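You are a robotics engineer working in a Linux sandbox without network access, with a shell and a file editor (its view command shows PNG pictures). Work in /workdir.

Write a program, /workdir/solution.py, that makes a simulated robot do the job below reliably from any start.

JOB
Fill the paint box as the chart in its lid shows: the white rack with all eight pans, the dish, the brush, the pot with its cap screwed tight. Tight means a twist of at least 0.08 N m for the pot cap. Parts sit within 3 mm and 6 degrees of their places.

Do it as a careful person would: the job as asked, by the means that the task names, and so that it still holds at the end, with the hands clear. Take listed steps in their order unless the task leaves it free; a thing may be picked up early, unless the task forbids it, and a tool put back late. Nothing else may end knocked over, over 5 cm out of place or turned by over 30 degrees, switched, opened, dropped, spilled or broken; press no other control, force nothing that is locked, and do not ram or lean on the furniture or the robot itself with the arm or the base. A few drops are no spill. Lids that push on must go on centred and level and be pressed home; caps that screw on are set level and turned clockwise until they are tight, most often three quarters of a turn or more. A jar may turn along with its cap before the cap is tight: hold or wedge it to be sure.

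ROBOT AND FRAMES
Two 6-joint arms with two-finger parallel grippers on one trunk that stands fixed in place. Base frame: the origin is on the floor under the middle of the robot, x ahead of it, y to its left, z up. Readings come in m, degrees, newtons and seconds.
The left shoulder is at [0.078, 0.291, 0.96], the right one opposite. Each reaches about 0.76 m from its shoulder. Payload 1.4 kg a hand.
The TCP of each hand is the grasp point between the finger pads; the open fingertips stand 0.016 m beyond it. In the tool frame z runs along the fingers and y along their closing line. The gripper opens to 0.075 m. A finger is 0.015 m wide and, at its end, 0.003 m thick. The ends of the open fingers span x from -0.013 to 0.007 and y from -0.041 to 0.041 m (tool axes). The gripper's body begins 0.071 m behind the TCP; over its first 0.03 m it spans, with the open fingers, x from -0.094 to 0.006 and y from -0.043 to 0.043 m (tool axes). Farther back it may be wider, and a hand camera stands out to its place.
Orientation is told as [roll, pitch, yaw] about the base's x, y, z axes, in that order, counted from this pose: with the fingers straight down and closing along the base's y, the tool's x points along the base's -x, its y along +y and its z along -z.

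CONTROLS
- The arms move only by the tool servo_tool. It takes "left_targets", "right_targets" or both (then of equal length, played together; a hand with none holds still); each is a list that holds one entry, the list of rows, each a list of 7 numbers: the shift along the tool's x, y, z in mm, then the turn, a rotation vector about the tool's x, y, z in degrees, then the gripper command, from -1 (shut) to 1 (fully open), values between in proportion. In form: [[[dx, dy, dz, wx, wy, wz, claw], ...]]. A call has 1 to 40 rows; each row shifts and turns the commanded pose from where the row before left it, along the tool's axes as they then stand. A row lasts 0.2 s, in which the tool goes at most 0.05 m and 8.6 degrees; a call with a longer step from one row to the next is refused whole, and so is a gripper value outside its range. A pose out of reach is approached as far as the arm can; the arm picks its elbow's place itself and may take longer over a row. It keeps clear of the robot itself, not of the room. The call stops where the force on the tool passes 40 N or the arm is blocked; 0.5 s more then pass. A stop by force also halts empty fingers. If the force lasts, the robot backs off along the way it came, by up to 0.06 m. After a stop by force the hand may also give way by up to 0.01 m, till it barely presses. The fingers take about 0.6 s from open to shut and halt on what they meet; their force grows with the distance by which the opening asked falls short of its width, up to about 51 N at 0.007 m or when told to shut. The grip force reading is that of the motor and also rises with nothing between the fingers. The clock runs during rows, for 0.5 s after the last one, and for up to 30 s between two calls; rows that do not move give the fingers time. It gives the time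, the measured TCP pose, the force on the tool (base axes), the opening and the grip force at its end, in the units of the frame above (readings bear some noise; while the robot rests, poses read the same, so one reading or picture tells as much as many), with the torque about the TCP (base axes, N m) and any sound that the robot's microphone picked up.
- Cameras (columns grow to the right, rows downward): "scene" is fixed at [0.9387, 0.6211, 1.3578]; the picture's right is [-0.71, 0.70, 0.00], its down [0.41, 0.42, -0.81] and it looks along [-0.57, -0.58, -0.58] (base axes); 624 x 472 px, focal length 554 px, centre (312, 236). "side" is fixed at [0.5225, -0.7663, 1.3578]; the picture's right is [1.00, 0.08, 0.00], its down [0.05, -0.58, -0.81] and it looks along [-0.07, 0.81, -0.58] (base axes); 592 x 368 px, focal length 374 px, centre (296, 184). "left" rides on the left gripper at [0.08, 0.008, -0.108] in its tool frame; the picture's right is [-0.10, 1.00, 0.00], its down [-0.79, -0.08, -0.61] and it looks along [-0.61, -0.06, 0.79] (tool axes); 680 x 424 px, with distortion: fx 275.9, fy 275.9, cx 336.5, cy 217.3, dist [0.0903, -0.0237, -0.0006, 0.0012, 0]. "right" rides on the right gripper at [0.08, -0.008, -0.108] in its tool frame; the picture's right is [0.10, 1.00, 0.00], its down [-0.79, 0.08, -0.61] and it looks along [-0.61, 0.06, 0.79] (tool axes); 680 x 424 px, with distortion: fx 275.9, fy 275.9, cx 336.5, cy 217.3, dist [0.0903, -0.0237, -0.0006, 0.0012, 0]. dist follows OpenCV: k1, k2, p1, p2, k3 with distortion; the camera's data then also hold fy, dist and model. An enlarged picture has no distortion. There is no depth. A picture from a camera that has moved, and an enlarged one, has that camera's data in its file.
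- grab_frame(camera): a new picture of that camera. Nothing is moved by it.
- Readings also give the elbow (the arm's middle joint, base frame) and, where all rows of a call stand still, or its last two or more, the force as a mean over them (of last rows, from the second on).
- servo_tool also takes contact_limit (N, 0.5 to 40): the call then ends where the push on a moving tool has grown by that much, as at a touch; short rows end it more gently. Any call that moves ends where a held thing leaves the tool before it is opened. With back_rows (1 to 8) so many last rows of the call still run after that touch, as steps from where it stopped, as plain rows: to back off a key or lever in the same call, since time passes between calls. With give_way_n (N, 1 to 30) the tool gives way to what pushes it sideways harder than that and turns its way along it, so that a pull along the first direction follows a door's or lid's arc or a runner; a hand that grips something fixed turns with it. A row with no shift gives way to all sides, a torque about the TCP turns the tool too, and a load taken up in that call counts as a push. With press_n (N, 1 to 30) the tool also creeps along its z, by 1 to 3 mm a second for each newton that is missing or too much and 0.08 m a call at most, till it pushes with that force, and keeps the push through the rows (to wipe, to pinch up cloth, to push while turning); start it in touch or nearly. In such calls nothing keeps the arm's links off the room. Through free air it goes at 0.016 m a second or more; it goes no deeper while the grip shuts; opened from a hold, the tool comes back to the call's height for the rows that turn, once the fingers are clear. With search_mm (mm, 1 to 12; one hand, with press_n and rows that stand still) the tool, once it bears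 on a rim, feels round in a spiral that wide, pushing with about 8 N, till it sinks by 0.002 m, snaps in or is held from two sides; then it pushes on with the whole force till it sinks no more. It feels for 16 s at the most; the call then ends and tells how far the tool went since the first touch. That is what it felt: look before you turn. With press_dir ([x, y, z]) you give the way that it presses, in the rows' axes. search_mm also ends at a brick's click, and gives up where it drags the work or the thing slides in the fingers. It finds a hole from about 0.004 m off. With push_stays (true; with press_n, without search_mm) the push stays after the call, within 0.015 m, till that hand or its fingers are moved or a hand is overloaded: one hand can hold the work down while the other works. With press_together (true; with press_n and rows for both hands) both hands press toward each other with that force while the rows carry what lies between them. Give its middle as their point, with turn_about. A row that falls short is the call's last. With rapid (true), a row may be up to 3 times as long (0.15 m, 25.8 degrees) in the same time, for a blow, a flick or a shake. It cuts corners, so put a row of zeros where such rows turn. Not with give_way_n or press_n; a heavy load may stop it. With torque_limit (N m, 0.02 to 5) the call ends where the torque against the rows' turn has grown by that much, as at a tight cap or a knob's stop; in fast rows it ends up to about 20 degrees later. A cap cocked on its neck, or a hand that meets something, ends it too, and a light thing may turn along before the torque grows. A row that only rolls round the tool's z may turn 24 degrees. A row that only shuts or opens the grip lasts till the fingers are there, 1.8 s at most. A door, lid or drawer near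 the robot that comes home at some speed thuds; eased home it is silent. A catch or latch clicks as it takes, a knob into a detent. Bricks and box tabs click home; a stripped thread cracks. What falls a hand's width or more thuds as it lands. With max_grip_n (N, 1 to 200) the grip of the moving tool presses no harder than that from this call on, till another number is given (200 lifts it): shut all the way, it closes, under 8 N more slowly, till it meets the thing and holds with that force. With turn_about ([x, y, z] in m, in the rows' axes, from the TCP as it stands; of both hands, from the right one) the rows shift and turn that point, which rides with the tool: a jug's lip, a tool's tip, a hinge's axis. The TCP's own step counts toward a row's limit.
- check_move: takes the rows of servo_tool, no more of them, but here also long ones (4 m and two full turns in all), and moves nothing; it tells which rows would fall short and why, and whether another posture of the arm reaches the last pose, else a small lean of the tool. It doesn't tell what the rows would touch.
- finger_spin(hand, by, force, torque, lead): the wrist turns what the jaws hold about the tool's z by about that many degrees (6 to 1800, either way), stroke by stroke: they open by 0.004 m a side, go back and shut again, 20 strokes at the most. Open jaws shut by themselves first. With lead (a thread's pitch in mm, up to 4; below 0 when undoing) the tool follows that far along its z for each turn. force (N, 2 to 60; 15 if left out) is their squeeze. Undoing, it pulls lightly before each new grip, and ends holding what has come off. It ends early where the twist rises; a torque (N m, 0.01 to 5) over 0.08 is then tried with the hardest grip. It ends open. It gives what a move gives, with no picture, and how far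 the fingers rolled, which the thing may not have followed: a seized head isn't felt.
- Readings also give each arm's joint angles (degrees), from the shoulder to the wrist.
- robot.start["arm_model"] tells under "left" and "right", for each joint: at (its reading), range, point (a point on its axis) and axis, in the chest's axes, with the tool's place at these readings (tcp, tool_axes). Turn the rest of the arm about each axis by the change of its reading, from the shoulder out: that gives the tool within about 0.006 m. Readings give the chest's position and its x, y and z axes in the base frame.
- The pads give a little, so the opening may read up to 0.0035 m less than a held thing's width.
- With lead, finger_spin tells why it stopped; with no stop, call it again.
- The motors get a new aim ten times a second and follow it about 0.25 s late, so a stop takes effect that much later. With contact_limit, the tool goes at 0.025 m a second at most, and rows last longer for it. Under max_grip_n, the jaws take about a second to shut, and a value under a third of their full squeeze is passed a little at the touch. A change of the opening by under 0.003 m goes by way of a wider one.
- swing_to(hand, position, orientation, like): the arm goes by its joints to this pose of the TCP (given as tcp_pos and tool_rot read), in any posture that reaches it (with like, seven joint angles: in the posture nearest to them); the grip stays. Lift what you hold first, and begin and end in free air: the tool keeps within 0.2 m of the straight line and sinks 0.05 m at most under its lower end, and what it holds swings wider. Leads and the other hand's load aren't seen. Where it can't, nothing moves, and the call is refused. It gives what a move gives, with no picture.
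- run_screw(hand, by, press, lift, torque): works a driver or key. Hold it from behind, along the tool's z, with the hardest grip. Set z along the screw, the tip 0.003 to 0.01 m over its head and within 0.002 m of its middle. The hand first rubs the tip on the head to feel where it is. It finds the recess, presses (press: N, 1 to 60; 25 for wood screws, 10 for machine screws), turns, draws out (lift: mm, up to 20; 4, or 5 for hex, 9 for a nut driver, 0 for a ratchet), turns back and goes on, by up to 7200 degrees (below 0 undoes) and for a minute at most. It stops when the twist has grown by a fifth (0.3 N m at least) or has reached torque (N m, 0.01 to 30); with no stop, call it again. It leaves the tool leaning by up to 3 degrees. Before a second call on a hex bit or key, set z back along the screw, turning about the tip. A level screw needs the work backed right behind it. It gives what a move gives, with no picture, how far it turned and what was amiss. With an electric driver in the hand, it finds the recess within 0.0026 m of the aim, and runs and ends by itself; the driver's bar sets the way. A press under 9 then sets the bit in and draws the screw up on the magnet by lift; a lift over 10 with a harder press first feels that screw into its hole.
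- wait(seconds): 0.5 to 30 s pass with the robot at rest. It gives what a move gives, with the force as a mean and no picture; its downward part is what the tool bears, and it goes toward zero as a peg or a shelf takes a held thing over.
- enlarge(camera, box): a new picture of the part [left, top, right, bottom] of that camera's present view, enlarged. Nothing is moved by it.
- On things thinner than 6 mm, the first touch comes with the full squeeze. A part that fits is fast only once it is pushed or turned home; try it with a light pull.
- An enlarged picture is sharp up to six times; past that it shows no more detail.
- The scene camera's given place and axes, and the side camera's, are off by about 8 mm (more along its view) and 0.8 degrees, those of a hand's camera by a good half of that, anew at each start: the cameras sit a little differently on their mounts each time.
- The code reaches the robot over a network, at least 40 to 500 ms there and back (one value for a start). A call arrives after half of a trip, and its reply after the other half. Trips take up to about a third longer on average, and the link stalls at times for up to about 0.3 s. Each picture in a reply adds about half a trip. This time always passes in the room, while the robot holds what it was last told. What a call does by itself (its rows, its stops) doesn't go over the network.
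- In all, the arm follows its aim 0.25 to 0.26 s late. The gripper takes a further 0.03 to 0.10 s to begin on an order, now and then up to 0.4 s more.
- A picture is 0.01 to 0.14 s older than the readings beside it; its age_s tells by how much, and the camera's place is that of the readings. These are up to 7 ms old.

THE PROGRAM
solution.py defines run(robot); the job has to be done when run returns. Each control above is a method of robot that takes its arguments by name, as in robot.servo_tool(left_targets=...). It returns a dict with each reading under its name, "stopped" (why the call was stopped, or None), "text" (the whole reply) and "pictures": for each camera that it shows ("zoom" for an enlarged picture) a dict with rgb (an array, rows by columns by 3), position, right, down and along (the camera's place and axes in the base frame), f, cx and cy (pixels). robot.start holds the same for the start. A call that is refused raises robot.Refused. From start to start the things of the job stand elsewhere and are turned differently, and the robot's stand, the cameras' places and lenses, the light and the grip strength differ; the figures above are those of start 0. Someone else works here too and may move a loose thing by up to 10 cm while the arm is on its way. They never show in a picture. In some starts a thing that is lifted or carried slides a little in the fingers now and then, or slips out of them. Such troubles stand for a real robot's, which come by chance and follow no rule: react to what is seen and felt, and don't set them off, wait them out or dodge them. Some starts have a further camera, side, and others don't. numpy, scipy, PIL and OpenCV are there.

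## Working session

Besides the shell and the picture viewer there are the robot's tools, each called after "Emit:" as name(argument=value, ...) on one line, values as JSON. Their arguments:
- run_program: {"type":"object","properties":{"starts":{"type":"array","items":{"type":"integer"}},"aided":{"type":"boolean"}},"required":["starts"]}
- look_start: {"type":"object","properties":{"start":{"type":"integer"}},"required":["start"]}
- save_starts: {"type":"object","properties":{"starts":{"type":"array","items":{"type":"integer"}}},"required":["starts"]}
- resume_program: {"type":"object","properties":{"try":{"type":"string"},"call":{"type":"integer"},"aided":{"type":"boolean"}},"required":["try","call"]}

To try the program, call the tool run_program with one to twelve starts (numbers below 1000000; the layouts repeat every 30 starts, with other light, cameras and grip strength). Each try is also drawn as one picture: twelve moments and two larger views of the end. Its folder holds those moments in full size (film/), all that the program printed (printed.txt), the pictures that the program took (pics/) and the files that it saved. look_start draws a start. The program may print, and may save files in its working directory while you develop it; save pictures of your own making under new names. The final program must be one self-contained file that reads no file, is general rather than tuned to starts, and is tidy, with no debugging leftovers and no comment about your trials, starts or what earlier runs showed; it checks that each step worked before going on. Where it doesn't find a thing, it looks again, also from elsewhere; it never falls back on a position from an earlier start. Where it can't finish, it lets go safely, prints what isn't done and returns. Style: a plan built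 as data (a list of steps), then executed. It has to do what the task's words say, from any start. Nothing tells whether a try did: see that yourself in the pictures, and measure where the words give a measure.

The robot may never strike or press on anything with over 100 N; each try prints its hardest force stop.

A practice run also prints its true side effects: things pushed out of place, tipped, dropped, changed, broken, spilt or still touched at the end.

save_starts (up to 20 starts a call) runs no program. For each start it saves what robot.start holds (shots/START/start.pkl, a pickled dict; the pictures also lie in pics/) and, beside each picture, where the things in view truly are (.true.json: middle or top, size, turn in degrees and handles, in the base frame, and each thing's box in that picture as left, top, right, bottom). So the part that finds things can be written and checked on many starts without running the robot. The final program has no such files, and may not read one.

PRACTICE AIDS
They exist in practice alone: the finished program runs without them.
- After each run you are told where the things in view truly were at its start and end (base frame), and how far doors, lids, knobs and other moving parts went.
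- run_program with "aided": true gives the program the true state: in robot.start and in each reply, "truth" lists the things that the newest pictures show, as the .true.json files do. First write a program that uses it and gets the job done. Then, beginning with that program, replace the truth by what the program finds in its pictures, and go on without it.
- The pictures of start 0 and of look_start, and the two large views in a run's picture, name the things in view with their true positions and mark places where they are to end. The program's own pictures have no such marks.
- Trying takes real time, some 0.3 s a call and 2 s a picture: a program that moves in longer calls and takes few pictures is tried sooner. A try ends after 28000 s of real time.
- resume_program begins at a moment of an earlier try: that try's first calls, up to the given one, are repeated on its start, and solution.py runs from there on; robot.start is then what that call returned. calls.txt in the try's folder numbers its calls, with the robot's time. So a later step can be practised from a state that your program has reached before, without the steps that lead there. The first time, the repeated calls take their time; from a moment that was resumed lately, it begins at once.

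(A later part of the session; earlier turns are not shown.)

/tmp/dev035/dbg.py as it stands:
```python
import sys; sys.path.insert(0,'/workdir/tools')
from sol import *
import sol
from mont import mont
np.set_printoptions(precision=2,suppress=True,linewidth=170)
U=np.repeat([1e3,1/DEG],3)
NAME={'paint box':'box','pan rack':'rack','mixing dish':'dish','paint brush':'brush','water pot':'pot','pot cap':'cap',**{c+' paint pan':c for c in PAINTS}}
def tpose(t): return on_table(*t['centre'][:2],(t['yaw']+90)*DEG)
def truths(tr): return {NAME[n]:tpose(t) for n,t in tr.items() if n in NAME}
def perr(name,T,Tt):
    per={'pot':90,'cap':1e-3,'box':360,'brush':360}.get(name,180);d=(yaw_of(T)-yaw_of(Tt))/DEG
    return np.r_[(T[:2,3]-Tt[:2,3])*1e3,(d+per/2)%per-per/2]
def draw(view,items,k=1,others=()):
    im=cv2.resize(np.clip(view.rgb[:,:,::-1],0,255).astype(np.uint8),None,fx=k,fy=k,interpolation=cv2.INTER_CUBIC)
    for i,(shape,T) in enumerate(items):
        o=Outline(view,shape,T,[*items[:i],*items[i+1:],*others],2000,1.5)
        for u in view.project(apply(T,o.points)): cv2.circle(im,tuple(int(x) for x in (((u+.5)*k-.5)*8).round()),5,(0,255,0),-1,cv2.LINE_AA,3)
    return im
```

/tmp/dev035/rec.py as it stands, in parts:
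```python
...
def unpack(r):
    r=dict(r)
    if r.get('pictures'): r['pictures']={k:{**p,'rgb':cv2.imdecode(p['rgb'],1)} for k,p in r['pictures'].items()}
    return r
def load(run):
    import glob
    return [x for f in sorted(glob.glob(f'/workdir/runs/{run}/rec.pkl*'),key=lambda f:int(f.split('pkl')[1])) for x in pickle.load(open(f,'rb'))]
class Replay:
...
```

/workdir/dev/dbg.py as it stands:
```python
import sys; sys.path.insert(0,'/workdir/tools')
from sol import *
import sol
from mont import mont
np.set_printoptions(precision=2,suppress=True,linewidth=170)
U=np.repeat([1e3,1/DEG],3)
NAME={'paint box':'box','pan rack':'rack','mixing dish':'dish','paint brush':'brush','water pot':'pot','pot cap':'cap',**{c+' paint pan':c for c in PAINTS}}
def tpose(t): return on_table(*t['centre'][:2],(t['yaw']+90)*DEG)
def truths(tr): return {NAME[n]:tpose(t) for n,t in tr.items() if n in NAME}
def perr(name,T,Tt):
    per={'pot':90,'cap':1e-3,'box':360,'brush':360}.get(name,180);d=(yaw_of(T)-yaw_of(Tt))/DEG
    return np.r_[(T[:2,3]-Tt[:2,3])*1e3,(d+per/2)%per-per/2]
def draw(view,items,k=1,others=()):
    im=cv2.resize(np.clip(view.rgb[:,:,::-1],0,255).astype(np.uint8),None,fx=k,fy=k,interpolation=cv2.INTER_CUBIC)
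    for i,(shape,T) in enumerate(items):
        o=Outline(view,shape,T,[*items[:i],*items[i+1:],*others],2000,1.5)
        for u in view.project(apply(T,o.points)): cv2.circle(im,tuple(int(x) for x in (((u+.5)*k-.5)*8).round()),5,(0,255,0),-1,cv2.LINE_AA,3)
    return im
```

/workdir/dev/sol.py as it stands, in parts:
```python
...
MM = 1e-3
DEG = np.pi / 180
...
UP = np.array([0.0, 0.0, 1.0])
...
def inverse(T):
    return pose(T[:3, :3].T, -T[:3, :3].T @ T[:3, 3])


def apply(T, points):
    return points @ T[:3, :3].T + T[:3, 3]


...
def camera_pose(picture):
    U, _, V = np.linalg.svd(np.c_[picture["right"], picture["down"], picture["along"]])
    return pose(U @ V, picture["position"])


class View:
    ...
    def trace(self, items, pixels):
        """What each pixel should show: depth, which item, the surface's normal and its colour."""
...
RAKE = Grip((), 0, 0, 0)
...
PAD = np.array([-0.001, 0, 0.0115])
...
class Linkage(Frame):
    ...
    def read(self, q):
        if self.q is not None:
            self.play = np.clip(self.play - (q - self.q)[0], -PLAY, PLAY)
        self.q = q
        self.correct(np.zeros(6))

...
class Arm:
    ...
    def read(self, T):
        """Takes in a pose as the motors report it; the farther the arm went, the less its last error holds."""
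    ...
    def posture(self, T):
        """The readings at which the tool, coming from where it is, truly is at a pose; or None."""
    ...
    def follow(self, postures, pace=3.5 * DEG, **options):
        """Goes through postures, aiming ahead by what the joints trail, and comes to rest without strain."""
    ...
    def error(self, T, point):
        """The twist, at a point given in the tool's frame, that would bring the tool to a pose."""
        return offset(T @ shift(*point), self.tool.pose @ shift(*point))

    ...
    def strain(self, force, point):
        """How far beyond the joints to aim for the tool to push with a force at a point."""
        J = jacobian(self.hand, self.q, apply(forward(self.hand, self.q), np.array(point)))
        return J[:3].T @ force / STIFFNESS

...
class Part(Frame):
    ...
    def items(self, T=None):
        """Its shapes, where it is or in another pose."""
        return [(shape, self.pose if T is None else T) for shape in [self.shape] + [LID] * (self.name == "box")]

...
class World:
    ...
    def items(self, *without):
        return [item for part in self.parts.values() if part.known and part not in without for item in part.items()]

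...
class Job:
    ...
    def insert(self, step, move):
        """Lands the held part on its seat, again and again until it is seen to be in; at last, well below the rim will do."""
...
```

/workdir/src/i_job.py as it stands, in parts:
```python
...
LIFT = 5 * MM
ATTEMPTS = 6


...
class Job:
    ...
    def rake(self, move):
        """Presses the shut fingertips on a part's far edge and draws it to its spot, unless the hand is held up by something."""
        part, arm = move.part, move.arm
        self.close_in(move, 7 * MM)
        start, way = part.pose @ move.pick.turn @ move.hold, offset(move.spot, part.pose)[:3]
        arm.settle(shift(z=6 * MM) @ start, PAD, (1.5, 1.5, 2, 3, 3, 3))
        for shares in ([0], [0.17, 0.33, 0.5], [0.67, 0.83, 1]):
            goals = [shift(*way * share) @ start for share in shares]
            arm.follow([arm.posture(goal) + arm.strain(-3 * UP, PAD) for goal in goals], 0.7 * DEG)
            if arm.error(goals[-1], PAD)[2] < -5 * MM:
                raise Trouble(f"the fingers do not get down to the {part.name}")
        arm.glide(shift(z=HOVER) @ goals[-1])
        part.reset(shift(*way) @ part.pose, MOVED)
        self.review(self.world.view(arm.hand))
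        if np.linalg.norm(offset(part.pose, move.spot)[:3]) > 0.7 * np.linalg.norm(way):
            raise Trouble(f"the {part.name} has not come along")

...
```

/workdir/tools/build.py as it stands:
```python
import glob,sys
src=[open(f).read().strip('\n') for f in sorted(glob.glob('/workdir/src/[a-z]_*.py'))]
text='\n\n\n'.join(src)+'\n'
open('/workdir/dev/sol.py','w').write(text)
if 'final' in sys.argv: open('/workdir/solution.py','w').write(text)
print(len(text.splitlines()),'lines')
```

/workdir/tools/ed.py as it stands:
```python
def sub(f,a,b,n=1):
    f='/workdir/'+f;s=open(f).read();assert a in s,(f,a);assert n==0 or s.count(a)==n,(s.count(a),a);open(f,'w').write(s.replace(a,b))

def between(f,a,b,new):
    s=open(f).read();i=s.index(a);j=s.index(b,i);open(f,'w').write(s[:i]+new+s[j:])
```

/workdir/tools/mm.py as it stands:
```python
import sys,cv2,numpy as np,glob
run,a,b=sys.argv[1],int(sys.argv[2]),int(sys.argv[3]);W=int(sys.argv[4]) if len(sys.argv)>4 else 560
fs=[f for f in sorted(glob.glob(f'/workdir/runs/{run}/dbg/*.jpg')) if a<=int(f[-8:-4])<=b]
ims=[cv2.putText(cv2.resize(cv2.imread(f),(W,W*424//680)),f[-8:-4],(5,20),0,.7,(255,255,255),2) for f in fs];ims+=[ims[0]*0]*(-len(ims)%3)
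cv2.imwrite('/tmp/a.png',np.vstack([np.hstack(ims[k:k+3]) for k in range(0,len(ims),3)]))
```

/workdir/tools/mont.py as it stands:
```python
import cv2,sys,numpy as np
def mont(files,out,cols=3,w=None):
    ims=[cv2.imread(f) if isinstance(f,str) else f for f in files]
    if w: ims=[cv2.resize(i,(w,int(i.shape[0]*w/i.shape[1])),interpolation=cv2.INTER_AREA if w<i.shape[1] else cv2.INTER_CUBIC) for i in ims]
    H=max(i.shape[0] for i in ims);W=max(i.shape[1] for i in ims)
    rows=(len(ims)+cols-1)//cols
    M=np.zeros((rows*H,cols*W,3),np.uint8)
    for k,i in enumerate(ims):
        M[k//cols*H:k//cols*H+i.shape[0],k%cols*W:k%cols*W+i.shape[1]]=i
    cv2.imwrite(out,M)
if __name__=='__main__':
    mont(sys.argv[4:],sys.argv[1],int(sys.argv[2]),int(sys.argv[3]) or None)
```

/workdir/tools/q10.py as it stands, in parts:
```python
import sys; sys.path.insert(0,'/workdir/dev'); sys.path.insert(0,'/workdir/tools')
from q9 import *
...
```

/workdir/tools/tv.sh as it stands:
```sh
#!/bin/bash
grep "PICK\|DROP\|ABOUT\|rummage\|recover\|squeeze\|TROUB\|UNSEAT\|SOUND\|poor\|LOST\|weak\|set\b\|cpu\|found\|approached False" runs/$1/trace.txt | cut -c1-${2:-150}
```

View /tmp/a.png

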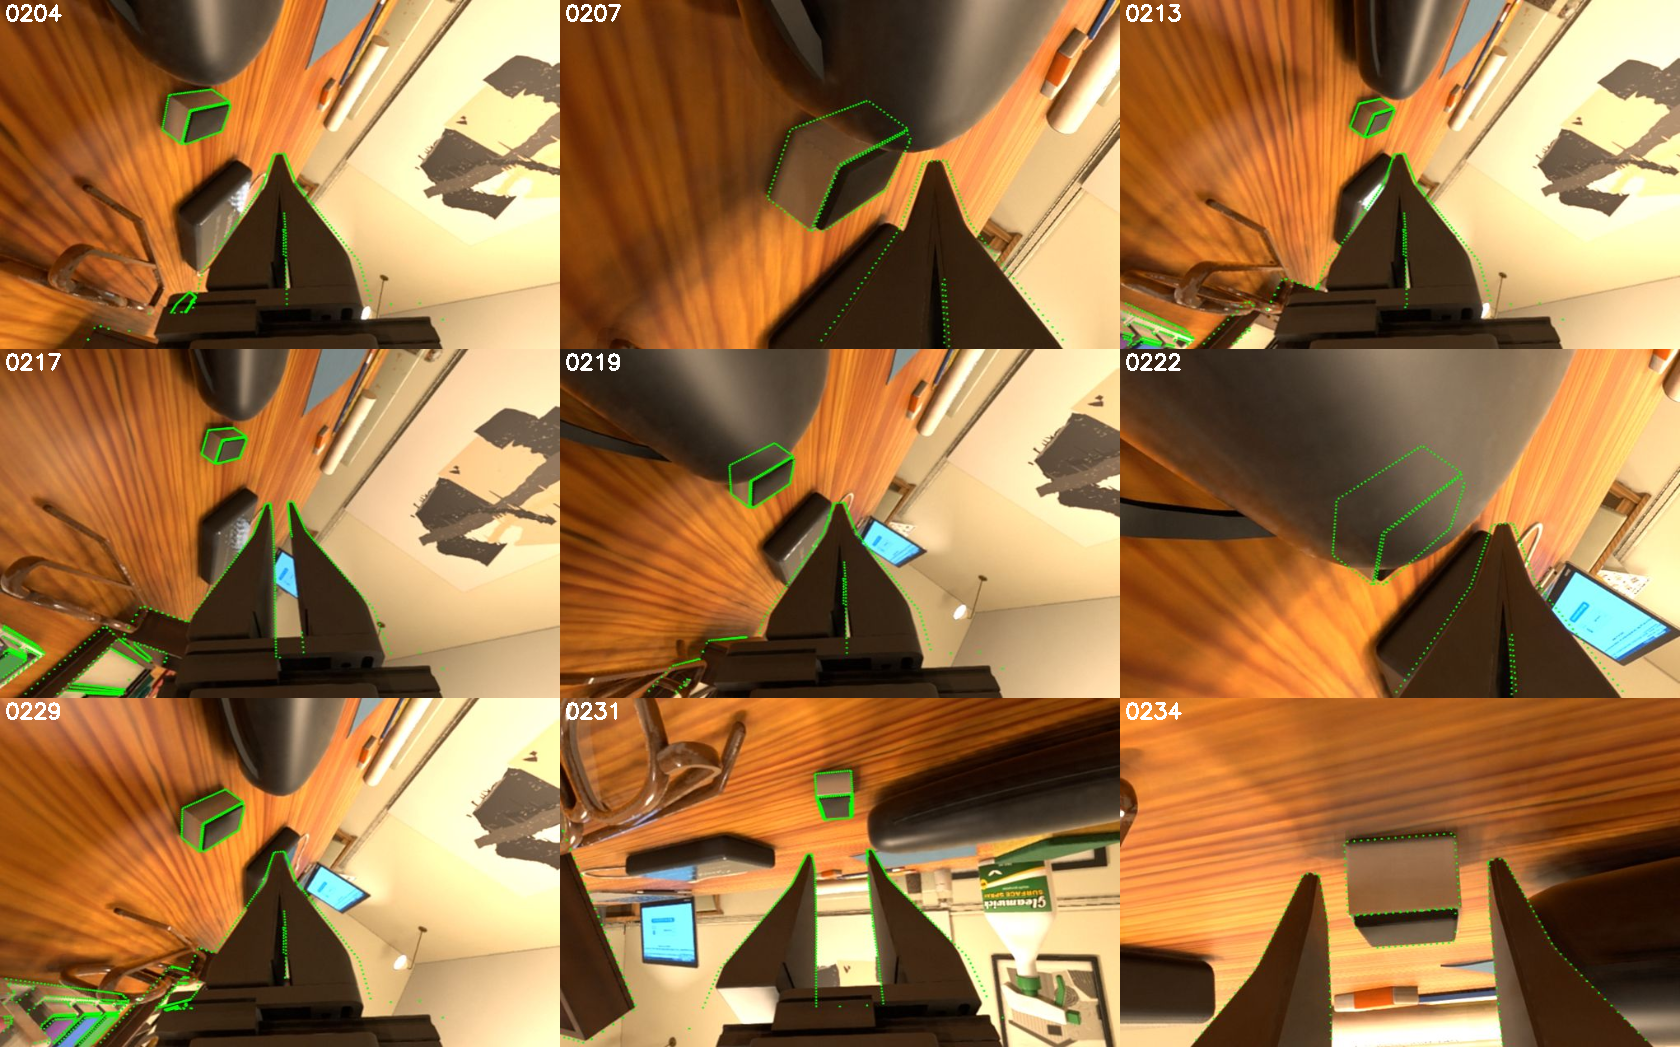

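```bash
cd /workdir; cat dev/rec.py | head -60; cat > tools/gl.py <<'EOF'
import sys,pickle,glob; sys.path.insert(0,'/workdir/dev')
from dbg import *
from rec import *
R=Replay(sys.argv[1]);last={}
for i,(n,k,r) in enumerate(R.log):
    for name,t in (r.get('truth') or {}).items() if isinstance(r.get('truth'),dict) else [(t['name'],t) for t in r.get('truth') or []]:
        if any(w in name for w in sys.argv[2:]):
            c=t.get('centre',t.get('middle'));v=(c,t.get('yaw',t.get('turn')))
            if last.get(name)!=v: print(i,name,v)
            last[name]=v
EOF
python tools/gl.py 040_start28 glass; python tools/gl.py 040_start58 glass
```

```text
import pickle,time,cv2,numpy as np
class Rec:
    """Wraps the robot; logs calls, with pictures as PNG/JPEG bytes."""
    def __init__(s,robot):
        s._r=robot;s.start=robot.start;s.Refused=robot.Refused;s.log=[('start',{},s.pack(robot.start))];s.truth={}
        s.note(robot.start)
    def note(s,r):
        for t in r.get('truth',[]): s.truth[t['name']]=t
    def pack(s,r):
        r={k:v for k,v in r.items() if k not in('arm_model',)}
        if r.get('pictures'): r['pictures']={k:{**p,'rgb':cv2.imencode('.png',p['rgb'])[1]} for k,p in r['pictures'].items()}
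        return r
    def __getattr__(s,name):
        def call(**k):
            r=getattr(s._r,name)(**k);s.log.append((name,k,s.pack(r)));s.note(r);return r
        return call
    def save(s,name='rec.pkl'):
        for i in range(0,len(s.log),200): pickle.dump(s.log[i:i+200],open(name+str(i//200),'wb'))
def unpack(r):
    r=dict(r)
    if r.get('pictures'): r['pictures']={k:{**p,'rgb':cv2.imdecode(p['rgb'],1)} for k,p in r['pictures'].items()}
    return r
def load(run):
    import glob
    return [x for f in sorted(glob.glob(f'/workdir/runs/{run}/rec.pkl*'),key=lambda f:int(f.split('pkl')[1])) for x in pickle.load(open(f,'rb'))]
class Replay:
    class Refused(Exception): pass
    def __init__(s,run):
        s.log=load(run);s.start=unpack(s.log[0][2]);s.i=0;s.truth={t['name']:t for t in s.start.get('truth',[])}
    def __getattr__(s,name):
        def call(**k):
            if name=='enlarge' and s.log[s.i+1][0]!='enlarge':
                n,kk,r=s.log[s.i];p=list(unpack(r)['pictures'].values())[0];print('(no zoom)');return {'pictures':{'zoom':p}}
            s.i+=1;n,kk,r=s.log[s.i]
            if (n in('enlarge','grab_frame'))!=(name in('enlarge','grab_frame')): raise RuntimeError(f'replay {s.i}: {n} vs {name}')
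            r=unpack(r)
            for t in r.get('truth',[]): s.truth[t['name']]=t
            if n in('enlarge','grab_frame'):
                p=list(r['pictures'].values())[0];r['pictures']={'zoom':p,kk['camera']:p}
            return r
        return call
3 folded glasses ([0.678, 0.07, 0.781], -86.0)
15 glasses case ([0.73, 0.25, 0.78], -80.0)
210 folded glasses ([0.654, 0.08, 0.782], -84.0)
211 folded glasses ([0.627, 0.094, 0.781], -83.0)
212 folded glasses ([0.627, 0.095, 0.781], -82.0)
269 folded glasses ([0.628, 0.095, 0.781], -83.0)
3 folded glasses ([0.678, 0.07, 0.781], -86.0)
14 glasses case ([0.73, 0.25, 0.78], -80.0)
212 folded glasses ([0.658, 0.083, 0.787], -81.0)
213 folded glasses ([0.637, 0.096, 0.797], -74.0)
214 folded glasses ([0.635, 0.097, 0.781], -75.0)
```

```bash
cd /workdir; cat > /tmp/t.py <<'EOF'
import sys,pickle,glob; sys.path.insert(0,'/workdir/dev')
from dbg import *
from rec import *
L=load('040_start28')
for i in list(range(203,214))+list(range(219,230)):
    n,k,r=L[i];print(i,n,r.get('left_tcp_pos'),r.get('left_tool_rot'),r.get('left_wrist_force'),r.get('left_torque'))
ims=[]
for i,(n,k,r) in enumerate(L[:60]):
    if n=='grab_frame' and k['camera']=='left':
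        p=list(unpack(r)['pictures'].values())[0];T=camera_pose(p);l=apply(inverse(T),np.array([.69,.09,.78]));u=p['f']*l[:2]/l[2]+[p['cx'],p['cy']]
        s=.12*p['f']/l[2];print(i,u,s,T[:3,3])
        M=np.array([[280/s,0,280-280/s*u[0]],[0,280/s,200-280/s*u[1]]]);ims.append(cv2.warpAffine(p['rgb'],M,(560,400),flags=cv2.INTER_CUBIC)[...,::-1])
ims=ims[:6];ims+=[ims[0]*0]*(-len(ims)%3)
cv2.imwrite('/tmp/a.png',np.vstack([np.hstack(ims[k:k+3]) for k in range(0,len(ims),3)]))
print([t for t in L[3][2]['truth'] if 'glass' in t['name']])
EOF
python /tmp/t.py
```

```text
203 servo_tool [0.7567, 0.1293, 0.8158] [56.4, -28.2, -94.3] [2.0, -0.7, 0.1] [0.03, 0.01, 0.03]
204 grab_frame None None None None
205 servo_tool [0.7604, 0.1345, 0.7948] [56.8, -28.2, -94.0] [-6.4, 1.9, 1.6] [0.0, -0.06, -0.01]
206 servo_tool [0.7587, 0.1314, 0.7872] [56.4, -28.2, -93.9] [1.0, -0.9, -1.0] [-0.02, 0.06, -0.02]
207 enlarge None None None None
208 servo_tool [0.7586, 0.1297, 0.7868] [56.3, -28.5, -94.6] [0.8, 0.6, 0.1] [-0.01, 0.04, -0.03]
209 servo_tool [0.7578, 0.1303, 0.7827] [56.1, -28.1, -93.9] [1.7, -0.8, 3.4] [0.04, 0.4, 0.04]
210 servo_tool [0.7328, 0.1432, 0.7835] [57.1, -28.6, -94.4] [0.9, -1.1, 4.4] [0.05, 0.38, 0.06]
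211 servo_tool [0.7054, 0.1573, 0.7815] [56.9, -28.9, -94.6] [1.5, -1.1, 3.3] [0.01, 0.32, 0.06]
212 servo_tool [0.7043, 0.1599, 0.8116] [56.3, -28.3, -94.0] [-2.1, -0.1, -0.2] [-0.01, -0.04, -0.01]
213 grab_frame None None None None
219 grab_frame None None None None
220 servo_tool [0.7558, 0.1266, 0.7909] [56.7, -28.6, -107.7] [-0.5, 0.3, -0.8] [-0.04, -0.04, -0.02]
221 servo_tool [0.757, 0.1268, 0.7922] [57.4, -28.4, -108.0] [0.6, 0.4, 0.0] [0.01, 0.01, -0.01]
222 enlarge None None None None
223 servo_tool [0.7568, 0.1267, 0.7896] [57.2, -28.6, -108.3] [-1.2, -0.2, 1.1] [0.0, -0.02, -0.03]
224 servo_tool [0.7565, 0.1265, 0.7883] [57.2, -28.7, -108.2] [-1.8, 0.6, 0.9] [-0.05, 0.05, 0.03]
225 servo_tool [0.7546, 0.1274, 0.7787] [56.6, -28.5, -107.5] [-7.6, 1.5, 4.8] [0.0, -0.06, 0.02]
226 servo_tool [0.7288, 0.1412, 0.7791] [56.8, -28.5, -108.1] [-1.6, 0.1, 3.0] [-0.03, -0.09, -0.02]
227 servo_tool [0.704, 0.1576, 0.7788] [56.9, -28.6, -108.1] [2.3, -0.8, 2.0] [-0.01, 0.01, -0.01]
228 servo_tool [0.7005, 0.1597, 0.8086] [55.6, -28.7, -107.2] [-3.1, 0.1, -0.2] [-0.02, -0.04, 0.02]
229 grab_frame None None None None
5 [305.74 292.81] 65.414138360853 [0.28 0.19 1.1 ]
12 [304.15 196.92] 61.804443447103566 [0.24 0.19 1.06]
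16 [262.97 225.73] 58.903751337775894 [0.29 0.39 1.07]
20 [237.67 324.05] 60.674626587153476 [0.22 0.33 1.09]
24 [241.55 149.75] 66.81110669743647 [0.45 0.5  1.04]
28 [237.   137.01] 79.43324312242282 [0.4  0.27 1.09]
33 [205.92 278.05] 85.51399789888933 [0.27 0.15 0.88]
41 [264.7  240.95] 117.75251320932169 [0.44 0.2  0.88]
53 [264.15 235.8 ] 118.62817473444066 [0.44 0.2  0.88]
55 [ 83.12 268.96] 112.49023441769616 [0.33 0.24 0.89]
[{'name': 'folded glasses', 'centre': [0.678, 0.07, 0.781], 'size': [0.138, 0.05, 0.041], 'yaw': -86.0, 'tilt': 0, 'foot_top_z': [0.76, 0.801]}]
```

View /tmp/a.png

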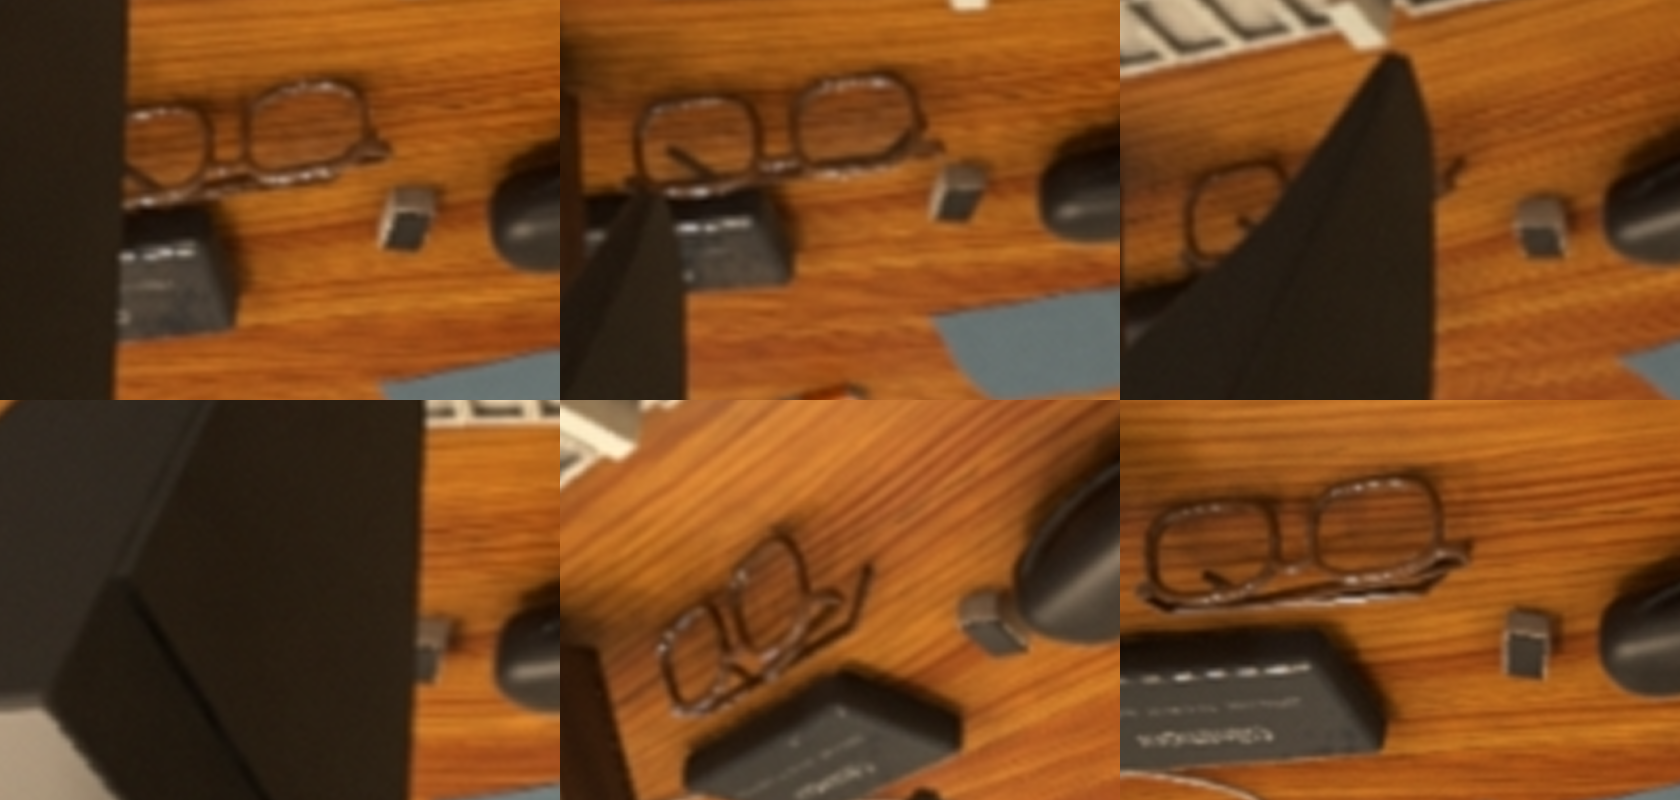

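```bash
cd /workdir; cat > /tmp/t.py <<'EOF'
import sys,pickle,glob,re; sys.path.insert(0,'/workdir/dev')
from dbg import *
from rec import *
for f in sorted(glob.glob('runs/0[234]*_start*/trace.txt')):
    txt=open(f).read()
    if ' RAKE' not in txt: continue
    run=f.split('/')[1]
    try: L=load(run)
    except Exception as e: continue
    if not L: continue
    for m in re.finditer(r'PICK (\w+) (\w+) w 0 .*\n(?:.*\n){0,12}?\[(\d+) \d+\]  RAKE',txt):
        i=int(m[3]);h=m[2]
        j=next(k for k in range(i+1,len(L)) if L[k][0]=='grab_frame')
        print(run,m[1],h,' | '.join('z%.1f F%.1f T%.2f'%(L[k][2][h+'_tcp_pos'][2]*1e3,L[k][2][h+'_wrist_force'][2],np.hypot(*L[k][2][h+'_torque'][:2])) for k in range(j-5,j-1) if L[k][0]=='servo_tool'))
EOF
python /tmp/t.py; for r in 25 55 24 1 0 12; do echo == $r; bash tools/tv.sh 040_start$r 120| grep -v "found\|PICK \(pink\|purple\|red\|orange\|green\|yellow\|black\)"; done
```

```text
025_start1 pot right z800.9 F-0.3 T0.02 | z794.2 F4.0 T0.04 | z793.3 F3.5 T0.12 | z793.6 F2.1 T0.06
025_start13 black left z791.9 F3.1 T0.05 | z792.0 F2.8 T0.06 | z791.9 F2.2 T0.04
025_start18 cap right z773.6 F2.2 T0.06 | z773.4 F2.8 T0.08 | z773.6 F2.1 T0.04
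025_start5 pot right z803.9 F3.7 T0.03 | z803.6 F3.1 T0.04 | z803.3 F2.8 T0.10
027_start102 dish right z819.8 F0.5 T0.04 | z812.5 F-0.1 T0.06 | z792.4 F-1.5 T0.04
027_start61 pot right z794.5 F2.9 T0.02 | z793.4 F3.8 T0.09 | z793.8 F1.9 T0.05
028_start132 dish right z819.3 F3.2 T0.08 | z812.5 F-0.4 T0.06 | z789.1 F-1.5 T0.05
030_start181 pot right z803.3 F-0.4 T0.01 | z795.1 F1.5 T0.11 | z793.8 F3.4 T0.07 | z793.8 F1.8 T0.08
032_start211 pot right z794.8 F2.5 T0.10 | z794.2 F3.0 T0.02 | z794.0 F2.8 T0.06
032_start241 pot right z794.7 F3.7 T0.04 | z793.8 F4.0 T0.11 | z793.7 F3.2 T0.02
035_start211 pot right z800.9 F-0.2 T0.04 | z794.3 F3.5 T0.04 | z793.7 F3.9 T0.08 | z794.2 F1.6 T0.04
035_start241 pot right z794.8 F1.0 T0.03 | z793.8 F3.7 T0.08 | z794.1 F2.4 T0.07
035_start312 dish right z816.8 F1.4 T0.09 | z813.7 F0.5 T0.03 | z791.2 F0.9 T0.01
040_start0 pot right z806.6 F-0.7 T0.05 | z800.5 F2.9 T0.01 | z799.5 F2.8 T0.08 | z799.6 F3.5 T0.09
040_start1 pot right z794.4 F3.4 T0.03 | z793.3 F3.1 T0.11 | z793.3 F2.2 T0.04
040_start12 dish right z838.1 F0.2 T0.05 | z811.3 F-0.2 T0.03 | z792.3 F0.4 T0.00
040_start24 dish right z785.4 F0.0 T0.03 | z780.4 F2.3 T0.10 | z779.4 F2.7 T0.08 | z779.4 F1.6 T0.05
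040_start25 blue left z795.8 F0.4 T0.04 | z786.1 F1.1 T0.02 | z785.7 F3.5 T0.12 | z785.3 F2.9 T0.04
040_start28 black left z786.8 F0.1 T0.04 | z782.7 F3.4 T0.40 | z783.5 F4.4 T0.38 | z781.5 F3.3 T0.32
040_start28 black left z788.3 F0.9 T0.07 | z778.7 F4.8 T0.06 | z779.1 F3.0 T0.09 | z778.8 F2.0 T0.01
040_start28 dish right z808.3 F-0.7 T0.04 | z789.7 F-1.0 T0.04
040_start55 blue left z791.7 F1.1 T0.05 | z784.3 F1.6 T0.05 | z783.9 F2.4 T0.10 | z783.6 F2.5 T0.09
040_start58 black left z787.0 F0.4 T0.02 | z783.7 F4.0 T0.27 | z784.2 F4.4 T0.37 | z780.9 F3.2 T0.16
040_start58 black left z789.6 F0.0 T0.05 | z780.5 F3.2 T0.01 | z779.5 F2.4 T0.06 | z779.2 F3.0 T0.06
040_start58 dish right z813.5 F1.4 T0.08 | z811.9 F-0.9 T0.01 | z790.9 F-0.3 T0.02
== 25
[25 64]    weak dish q0.49 c1.00 s0.33 err [-8.4  1.2  0.1] z 0.768 tilt 0
[131 307] PICK dish right w 46 lean 16 cost 2.2 1.4 spot q [ -8.  61.  55.  44.  85. -15.]
[134 348]    poor dish 0.03 1.00
[134 348]    LOST dish q0.03 c0.25 s1.00 err [63.5 73.2 -1.9] z 0.768 tilt 0
[134 348]  approached False err [63.6 73.4 -1.9] z 0.768 tilt 0
[142 398]  set down at [ 450. -300.] -90
[151 415]  set [ 447.49 -299.5 ] err [-4.5  1.5 -0.5] z 0.768 tilt 0
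[158 459]  set down at [ 405. -180.] -90
[167 475]  set [ 402.51 -180.53] err [-5.5  2.5 -0.5] z 0.768 tilt 0
[167 475] PICK brush right w 11.5 lean -10 cost 1.9 1.8 spot q [ 14.  34. 111.  32. 100. -78.]
[174 524]  set down at [390. -60.] 0
[183 542]  set [387.76 -62.59] err [-6.2  2.4  0. ] z 0.766 tilt 15
[183 542] PICK box right w 6.7 lean 8 cost 1.4 1.3 spot q [ 5. 52. 73. 44. 91. 10.]
[192 575]  set down at [ 504.23 -176.9 ] -2
[198 589]  set [ 503.77 -176.69] err [-6.2  2.3  0.6] z 0.773 tilt 0
[198 589] PICK blue left w 0 lean 62 cost 11.1 -1.0 spot q [23. 80. 44. -6. 79. 57.]
[217 648]  set raked True [621.16 -12.95] [0.626, -0.014, 0.768] err [-4.8  1.   1. ] z 0.768 tilt 0
[217 648] PICK blue left w 30 lean 50 cost 5.2 5.9 spot q [27. 64. 64.  2. 82. -3.]
[227 670]  set down at [420. 150.] -60
[236 690]  set [420.38 147.65] err [-4.6  2.7  0.3] z 0.768 tilt 0
[236 690] PICK blue left w 19 lean 24 cost 1.7 2.6  q [ 19.  31. 112.  19.  73. -37.]
[321 877]  set down at [405.  60.] -30
[331 897]  set [406.25  58.54] err [-4.7  4.5 -0.2] z 0.768 tilt 0
[357 958]  recover yellow the left arm cannot reach there
[358 962]  set down at [435. 240.] 30
[367 982]  set [436.35 239.83] err [-4.6  2.8 -0.5] z 0.768 tilt 0
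[369 986] TROUBLE the left arm cannot reach there
[418 1085] PICK rack left w 10.6 lean 24 cost 2.5 2.0 spot q [ 2. 58. 61. 38. 89.  2.]
[426 1103]  set down at [435.  90.] 15
[435 1120]  set [437.69  90.27] err [-5.3  2.3  0.3] z 0.774 tilt 0
[435 1120] PICK rack right w 10.6 lean 24 cost 2.7 2.1  q [ 48.  55.  64.  36. 102.  34.]
[460 1178] PICK dish right w 46 lean 8 cost 1.6 1.3  q [-17.  56.  65.  47.  87. -25.]
[482 1227] PICK brush right w 11.5 lean 0 cost 1.4 1.4  q [ 41.  44.  90.  42.  90. -46.]
[504 1273] PICK pot right w 29 lean 36 cost 6.6 3.6  q [ -8.  67.  45.  31.  73. -22.]
[535 1347] PICK cap right w 37 lean 8 cost 1.2 2.7  q [-9. 43. 90. 34. 89. -5.]
[571 1419] PICK cap right w 37 lean 8 cost 2.7 2.7  q [ 27.  51.  68.  50.  85. -28.]
[704 1646] PICK box right w 6.7 lean 8 cost 1.2 1.4 spot q [-0. 44. 86. 37. 90.  4.]
[711 1664]  set down at [ 524.67 -144.46] -1
[719 1684]  set [ 522.26 -145.57] err [-4.7  4.4 -0.1] z 0.773 tilt 0
[723 1704] cpu 392
== 55
[48 108]    poor pot 0.29 1.00
[48 108]    LOST pot q0.29 c0.26 s1.00 err [-10.2   0.9   0.2] z 0.774 tilt 0
[131 264] PICK dish right w 46 lean 16 cost 2.2 1.7 spot q [ -8.  61.  55.  44.  85. -15.]
[146 326]  set down at [405.  30.] 0
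[155 345]  set [406.12  30.88] err [-9.9  1.9 -0.3] z 0.768 tilt 0
[155 345] PICK box right w 6.7 lean 8 cost 1.4 1.3 spot q [ 5. 51. 74. 43. 91. 10.]
[162 365]  set down at [ 515.37 -207.58] -2
[168 377]  set [ 514.54 -205.41] err [-9.5  0.6  0.3] z 0.773 tilt 0
[168 377] PICK blue left w 0 lean -50 cost 6.9 -1.0 spot q [  28.   79.   40.   12.   73. -101.]
[181 424]  set raked True [616.88 -15.84] [0.626, -0.016, 0.768] err [-9.1  0.2 -0.5] z 0.768 tilt 0
[181 424] PICK blue left w 30 lean 42 cost 4.7 3.3 spot q [28. 70. 46. 21. 87.  0.]
[190 446]  set down at [420. 120.] 0
[200 468]  set [420.6  121.15] err [-9.4  0.2  0.1] z 0.768 tilt 0
[200 468] PICK blue left w 19 lean 24 cost 1.7 4.9  q [ 27.  33. 110.  16. 100.  29.]
[314 680] PICK rack left w 10.6 lean 24 cost 2.6 2.2 spot q [ 2. 58. 60. 38. 89.  2.]
[324 699]  set down at [465.  60.] 15
[333 715]  set [465.13  61.1 ] err [-10.9   0.1   0.4] z 0.774 tilt 0
[333 715] PICK rack right w 10.6 lean 24 cost 3.2 2.1  q [ 44.  56.  63.  35. 101.  29.]
[362 774] PICK dish right w 46 lean 8 cost 1.6 1.4  q [43. 55. 66. 49. 95. 46.]
[386 818] PICK brush right w 11.5 lean 0 cost 1.8 1.4  q [ 10.  32. 112.  32.  90. -82.]
[409 862] PICK box right w 6.7 lean 8 cost 1.3 1.3 spot q [-4. 48. 80. 40. 90.  0.]
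[416 883]  set down at [ 483.16 -160.91] 9
[425 903]  set [ 487.71 -159.33] err [-11.3   0.7   0.3] z 0.773 tilt 0
[425 903] PICK pot right w 40 lean 36 cost 3.7 2.8  q [ -2.  65.  52.  23. 102.  19.]
[450 957] PICK cap right w 37 lean 8 cost 1.2 2.6  q [-9. 43. 90. 34. 89. -6.]
[489 1025] PICK cap right w 37 lean 8 cost 2.6 2.6  q [ 31.  47.  75.  48.  85. -34.]
[637 1244] PICK box right w 6.7 lean 8 cost 1.3 1.4 spot q [ 2. 46. 83. 39. 89. -2.]
[644 1258]  set down at [ 516.21 -141.47] 1
[653 1281]  set [ 510.2  -142.41] err [-9.8  1.6 -0.1] z 0.773 tilt 0
[657 1300] cpu 218
== 24
[122 259] PICK blue left w 19 lean 30 cost 2.2 3.3  q [ 25.  36. 106.  15. 108.  34.]
[250 501] PICK rack left w 10.6 lean 30 cost 3.3 2.5 spot q [22. 61. 56. 35. 97. 12.]
[257 517]  set down at [465.  30.] -15
[266 535]  set [466.13  29.84] err [ 7.1 -2.2 -0.1] z 0.774 tilt 0
[266 535] PICK rack right w 10.6 lean 24 cost 3.1 2.5  q [ 42.  58.  60.  51. 110.  55.]
[292 592] PICK box right w 6.7 lean 16 cost 1.6 1.6 spot q [ 0. 50. 76. 39. 92.  2.]
[304 623]  set down at [ 540.62 -168.33] -3
[311 637]  set [ 544.87 -170.17] err [ 5.9 -0.2  0.1] z 0.773 tilt 0
[311 637] PICK dish right w 0 lean -56 cost 6.9 -1.0 spot q [-10.  77.  44.   8.  65. -79.]
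[311 637]  recover dish no free way for the right arm
[314 650]    poor cap 0.33 1.00
[314 650]    LOST cap q0.33 c0.75 s1.00 err [ 308.5 -186.5    0. ] z 0.766 tilt 0
[314 650] TROUBLE no free way for the right arm
[317 660] PICK dish right w 0 lean 50 cost 7.1 -1.0 spot q [ -10.   79.   41.   16.   67. -112.]
[329 706]  set raked True [ 678.87 -398.22] [0.674, -0.398, 0.768] err [ 4.9 -0.2 -0.5] z 0.768 tilt 0
[329 706] PICK dish right w 46 lean 36 cost 4.4 2.6  q [-7. 71. 43. 33. 99. 11.]
[359 775] PICK brush right w 11.5 lean 8 cost 3.6 2.5  q [-11.  64.  53.  58.  84. -81.]
[383 826] PICK pot right w 40 lean 16 cost 1.4 2.3  q [ 24.  35. 104.  27.  96.  17.]
[407 878] PICK cap right w 37 lean 16 cost 1.3 3.6  q [  7.  30. 114.  21.  93.   6.]
[442 947] PICK cap right w 37 lean 24 cost 3.4 3.4  q [ 22.  53.  65.  46.  73. -45.]
[596 1207] cpu 162
== 1
[14 21]    weak box q0.40 c0.96 s1.00 err [-1.1 -4.8  5.3] z 0.773 tilt 0
[17 29]    poor box 0.27 1.00
[17 29]    LOST box q0.27 c0.71 s1.00 err [-9.3  2.2  6.6] z 0.773 tilt 0
[17 29]    poor rack 0.10 0.99
[17 29]    LOST rack q0.10 c0.25 s0.99 err [-43.2  -2.8   8.2] z 0.774 tilt 0
[17 29]    poor pot 0.05 0.86
[17 29]    LOST pot q0.05 c0.25 s0.86 err [ 7.7 25.4  5.3] z 0.774 tilt 0
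[17 29]    poor yellow 0.01 1.00
[17 29]    LOST yellow q0.01 c0.25 s1.00 err [-53.   -9.8   6.5] z 0.768 tilt 0
[17 29]    poor orange 0.01 1.00
[17 29]    LOST orange q0.01 c0.33 s1.00 err [-29.9 -11.2   7.6] z 0.768 tilt 0
[17 29]    poor red 0.06 1.00
[17 29]    LOST red q0.06 c0.25 s1.00 err [-46.4  -8.4   3.9] z 0.768 tilt 0
[17 29]    poor purple 0.02 1.00
[17 29]    LOST purple q0.02 c0.25 s1.00 err [-19.1 -11.2   5.4] z 0.768 tilt 0
[17 29]    poor green 0.25 1.00
[17 29]    LOST green q0.25 c0.25 s1.00 err [-30.4  -7.    5.1] z 0.768 tilt 0
[17 29]    poor black 0.11 1.00
[17 29]    LOST black q0.11 c0.26 s1.00 err [ -7.4 -10.7   4.1] z 0.768 tilt 0
[19 35]    poor blue 0.00 0.51
[22 42]    poor box 0.31 0.74
[22 42]    LOST box q0.31 c0.74 s0.74 err [-6.2 -7.1  2. ] z 0.773 tilt 0
[22 42]    poor pot 0.12 0.64
[22 42]    poor black 0.04 1.00
[22 42]    LOST black q0.04 c0.25 s1.00 err [ -6.4 -14.5   0.5] z 0.768 tilt 0
[22 42]    poor cap 0.22 0.84
[22 42]    LOST cap q0.22 c0.26 s0.84 err [ -2.7 -11.4  -0. ] z 0.766 tilt 0
[26 53]    poor orange 0.05 1.00
[26 53]    LOST orange q0.05 c0.30 s1.00 err [ -3.7 -16.6   1. ] z 0.768 tilt 0
[28 61]    poor purple 0.14 0.79
[28 61]    LOST purple q0.14 c0.25 s0.79 err [ -9.3 -57.4  -2.2] z 0.768 tilt 0
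[30 68]    weak rack q0.48 c1.00 s1.00 err [ -3.2 -12.9   2.8] z 0.774 tilt 0
[34 79]    poor dish 0.25 0.95
[34 79]    LOST dish q0.25 c0.53 s0.95 err [  5.2 -14.5   1.3] z 0.768 tilt 0
[38 93]    weak dish q0.25 c0.53 s0.95 err [ 16.  -44.6   7.2] z 0.768 tilt 0
[60 132]  recover pink the left arm cannot reach there
[61 135]  set down at [465. 180.] 75
[70 154]    weak dish q0.25 c0.53 s0.95 err [ 15.  -39.5   7.2] z 0.768 tilt 0
[70 154]  set [464.51 180.33] err [ -4.5 -11.7  -0. ] z 0.768 tilt 0
[72 158]    weak dish q0.25 c0.53 s0.95 err [ 10.9 -37.8   7.1] z 0.768 tilt 0
[72 158] TROUBLE the left arm cannot reach there
[74 162]    weak dish q0.25 c0.53 s0.95 err [ 10.8 -37.7   7.1] z 0.768 tilt 0
[150 287]    weak dish q0.25 c0.53 s0.95 err [  9.3 -37.4   7. ] z 0.768 tilt 0
[173 331]    weak dish q0.25 c0.53 s0.95 err [  8. -36.   7.] z 0.768 tilt 0
[209 389] PICK blue left w 19 lean 36 cost 6.5 7.6  q [ -4.  43.  91.  44.  57. -86.]
[211 401]    weak dish q0.25 c0.53 s0.95 err [  7.2 -34.9   6.9] z 0.768 tilt 0
[237 453]    weak dish q0.25 c0.53 s0.95 err [  6.6 -33.    6.9] z 0.768 tilt 0
[265 508]    weak dish q0.25 c0.53 s0.95 err [  6.2 -32.8   6.9] z 0.768 tilt 0
[290 553]    weak dish q0.25 c0.53 s0.95 err [  5.8 -32.2   6.9] z 0.768 tilt 0
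[325 612]    weak dish q0.25 c0.53 s0.95 err [  5.8 -31.9   6.9] z 0.768 tilt 0
[346 647] PICK rack left w 10.6 lean 36 cost 4.6 3.2 spot q [11. 62. 57. 25. 99. 13.]
[348 652]    weak dish q0.25 c0.53 s0.95 err [  5.1 -31.1   6.9] z 0.768 tilt 0
[354 664]  set down at [480.  30.] 0
[363 680]    weak dish q0.25 c0.53 s0.95 err [  1.8 -31.3   6.7] z 0.768 tilt 0
[363 680]  set [481.84  28.22] err [ -7.2 -10.8  -1.7] z 0.774 tilt 0
[363 680] PICK rack right w 10.6 lean 36 cost 3.4 3.7  q [ 43.  50.  78.  23. 111.  37.]
[366 694]    weak dish q0.25 c0.53 s0.95 err [ -0.3 -31.5   6.6] z 0.768 tilt 0
[391 737] PICK dish right w 46 lean 30 cost 3.9 2.7  q [-8. 69. 43. 38. 87. -3.]
[393 744]  approached False err [-10.9 -15.5  -0.4] z 0.768 tilt 0
[393 744] PICK dish right w 46 lean 30 cost 3.0 2.6  q [-5. 64. 54. 33. 92.  5.]
[415 783] PICK brush right w 11.5 lean 8 cost 3.4 2.1  q [ -2.  50.  79.  52.  80. -90.]
[438 829] PICK box right w 6.7 lean 24 cost 2.2 2.2 spot q [10. 56. 67. 34. 92.  9.]
[447 857]  set down at [558.5  -64.22] 9
[454 872]  set [563.64 -67.98] err [ -7.4 -14.   -1. ] z 0.773 tilt 0
[454 872] PICK pot right w 0 lean -62 cost 8.0 -1.0 spot q [  3.  82.  42.  -6.  75. -98.]
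[465 912]  set raked True [ 715.36 -269.35] [0.725, -0.254, 0.774] err [ -9.6 -15.3  -1. ] z 0.774 tilt 0
[465 912] PICK pot right w 40 lean 46 cost 5.6 5.5  q [ 3. 73. 43. 18. 89.  0.]
[493 970] PICK cap right w 37 lean 30 cost 2.4 5.0  q [ 5. 49. 83. 18. 90.  3.]
[526 1026] PICK cap left w 37 lean 30 cost 4.2 4.2  q [ 34.  57.  59.  41. 111.  41.]
[684 1275] PICK box right w 6.7 lean 24 cost 2.2 2.2 spot q [13. 55. 68. 33. 90.  4.]
[693 1296]  set down at [577.38 -85.5 ] 1
[702 1315]  set [578.63 -88.21] err [ -9.4 -13.2  -1. ] z 0.773 tilt 0
[706 1334] cpu 157
== 0
[113 250] PICK blue left w 19 lean 24 cost 1.8 2.4  q [  4.  39.  99.  22.  84. -11.]
[232 490] PICK rack left w 10.6 lean 46 cost 3.9 5.1  q [ -2.  41. 103.  -6.  88.  -1.]
[263 555] PICK dish right w 46 lean 24 cost 2.4 2.3  q [  8.  56.  66.  50. 112.  70.]
[294 622] PICK brush right w 11.5 lean 0 cost 1.4 1.9  q [  9.  35. 108.  37.  89. -74.]
[316 673] PICK pot right w 0 lean 50 cost 5.1 -1.0 spot q [ 7. 67. 62. -0. 83. 84.]
[328 718]  set raked True [ 663.55 -187.06] [0.657, -0.185, 0.774] err [ 6.6 -2.1 -0.5] z 0.774 tilt 0
[328 718] PICK pot right w 29 lean 42 cost 4.9 4.5  q [  8.  57.  69.  13.  75. -17.]
[353 771] PICK cap right w 37 lean 30 cost 2.1 5.2  q [ -8.  33. 113.   3.  92.   5.]
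[381 830] PICK cap left w 37 lean 24 cost 3.9 3.9  q [ 30.  60.  52.  56. 108.  47.]
[535 1119] cpu 122
== 12
[105 210] PICK blue left w 19 lean 30 cost 2.2 3.0  q [ 23.  36. 104.  14.  71. -36.]
[192 376]  set down at [480. 180.] 30
[201 395]  set [479.93 179.47] err [ 1.9 -2.5  0.1] z 0.768 tilt 0
[250 482] PICK rack left w 10.6 lean 30 cost 3.2 2.8 spot q [13. 58. 62. 30. 96.  9.]
[257 497]  set down at [465. -30.] 0
[266 515]  set [464.14 -30.33] err [ 1.1 -2.3  0.1] z 0.774 tilt 0
[266 515] PICK rack right w 10.6 lean 36 cost 3.3 3.7  q [ 39.  40.  98.  14. 112.  36.]
[295 574] PICK dish right w 0 lean 56 cost 7.2 -1.0 spot q [ -4.  81.  41.   3.  78. -95.]
[306 610]  set raked True [ 729.93 -369.31] [0.73, -0.367, 0.768] err [-0.1 -2.3 -0.6] z 0.768 tilt 0
[306 610] PICK dish right w 36 lean 46 cost 7.6 6.3  q [  2.  68.  52.  22. 116.  31.]
[338 679] PICK brush right w 11.5 lean 8 cost 1.7 1.9  q [ -6.  43.  91.  47.  83. -85.]
[361 722] PICK pot right w 40 lean 36 cost 2.9 3.6  q [ -9.  50.  81.  25. 117.  47.]
[387 777] PICK cap right w 37 lean 36 cost 3.2 5.3  q [-6. 61. 64. 21. 87. -1.]
[418 832] PICK cap right w 37 lean 36 cost 5.2 5.2  q [ 23.  64.  47.  44.  64. -38.]
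[585 1102] cpu 120
```

```bash
cd /workdir; cat > /tmp/e1.py <<'EOF'
import sys; sys.path.insert(0,'/workdir/tools')
from ed import *
sub('src/i_job.py','''            arm.follow([arm.posture(goal) + arm.strain(-3 * UP, PAD) for goal in goals], 0.7 * DEG)
            if arm.error(goals[-1], PAD)[2] < -5 * MM:
''','''            reply = arm.follow([arm.posture(goal) + arm.strain(-3 * UP, PAD) for goal in goals], 0.7 * DEG)
            if arm.error(goals[-1], PAD)[2] < -5 * MM or np.hypot(*reply[f"{arm.hand}_torque"][:2]) > PROPPED:
''')
sub('src/i_job.py','''ATTEMPTS = 6
''','''# With more torque about the fingertips than this, a raking hand bears on something farther back.
PROPPED = 0.2
ATTEMPTS = 6
''')
EOF
python /tmp/e1.py; python tools/build.py; awk '{print} /PICK/{exit}' runs/040_start1/trace.txt | head -32 | cut -c1-120; python tools/mm.py 040_start1 1 19
```

```text
2500 lines
[8 13]    found box [ 626. -146.] err [ 31.1 -66.1  10. ] z 0.773 tilt 0
[8 13]    found rack [600. 189.] err [-35.6 -14.1  11.8] z 0.774 tilt 0
[9 13]    found yellow [517. 288.] err [-50.  -21.2   9.2] z 0.768 tilt 0
[9 13]    found orange [503.  98.] err [-13.  -27.7  11.5] z 0.768 tilt 0
[9 13]    found red [515. 240.] err [-39.5 -19.7   4.5] z 0.768 tilt 0
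[11 13]    found blue [452. 233.] err [-34.9 -24.2   9.6] z 0.768 tilt 0
[11 13]    found green [548. 174.] err [-26.  -17.7   9.7] z 0.768 tilt 0
[14 21]    found box [594. -85.] err [-1.1 -4.8  5.3] z 0.773 tilt 0
[14 21]    weak box q0.40 c0.96 s1.00 err [-1.1 -4.8  5.3] z 0.773 tilt 0
[14 21]    found dish [ 678. -349.] err [33.2  7.4  7.5] z 0.768 tilt 0
[14 21]    found stand [ 702. -485.] 
[15 21]    found pot [ 791. -226.] err [ 7.8 25.4  5.3] z 0.774 tilt 0
[15 21]    found pink [456.  29.] err [-19.4 -11.1   6.7] z 0.768 tilt 0
[15 21]    found purple [443.  79.] err [-24.8 -12.7   6. ] z 0.768 tilt 0
[15 21]    found black [452. -36.] err [-12.  -11.1   5. ] z 0.768 tilt 0
[15 21]    found cap [ 597. -246.] err [12.3  4.   0. ] z 0.766 tilt 0
[17 29]    poor box 0.27 1.00
[17 29]    LOST box q0.27 c0.71 s1.00 err [-9.3  2.2  6.6] z 0.773 tilt 0
[17 29]    poor rack 0.10 0.99
[17 29]    LOST rack q0.10 c0.25 s0.99 err [-43.2  -2.8   8.2] z 0.774 tilt 0
[17 29]    poor pot 0.05 0.86
[17 29]    LOST pot q0.05 c0.25 s0.86 err [ 7.7 25.4  5.3] z 0.774 tilt 0
[17 29]    poor yellow 0.01 1.00
[17 29]    LOST yellow q0.01 c0.25 s1.00 err [-53.   -9.8   6.5] z 0.768 tilt 0
[17 29]    poor orange 0.01 1.00
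[17 29]    LOST orange q0.01 c0.33 s1.00 err [-29.9 -11.2   7.6] z 0.768 tilt 0
[17 29]    poor red 0.06 1.00
[17 29]    LOST red q0.06 c0.25 s1.00 err [-46.4  -8.4   3.9] z 0.768 tilt 0
[17 29]    poor purple 0.02 1.00
[17 29]    LOST purple q0.02 c0.25 s1.00 err [-19.1 -11.2   5.4] z 0.768 tilt 0
[17 29]    poor green 0.25 1.00
[17 29]    LOST green q0.25 c0.25 s1.00 err [-30.4  -7.    5.1] z 0.768 tilt 0
```

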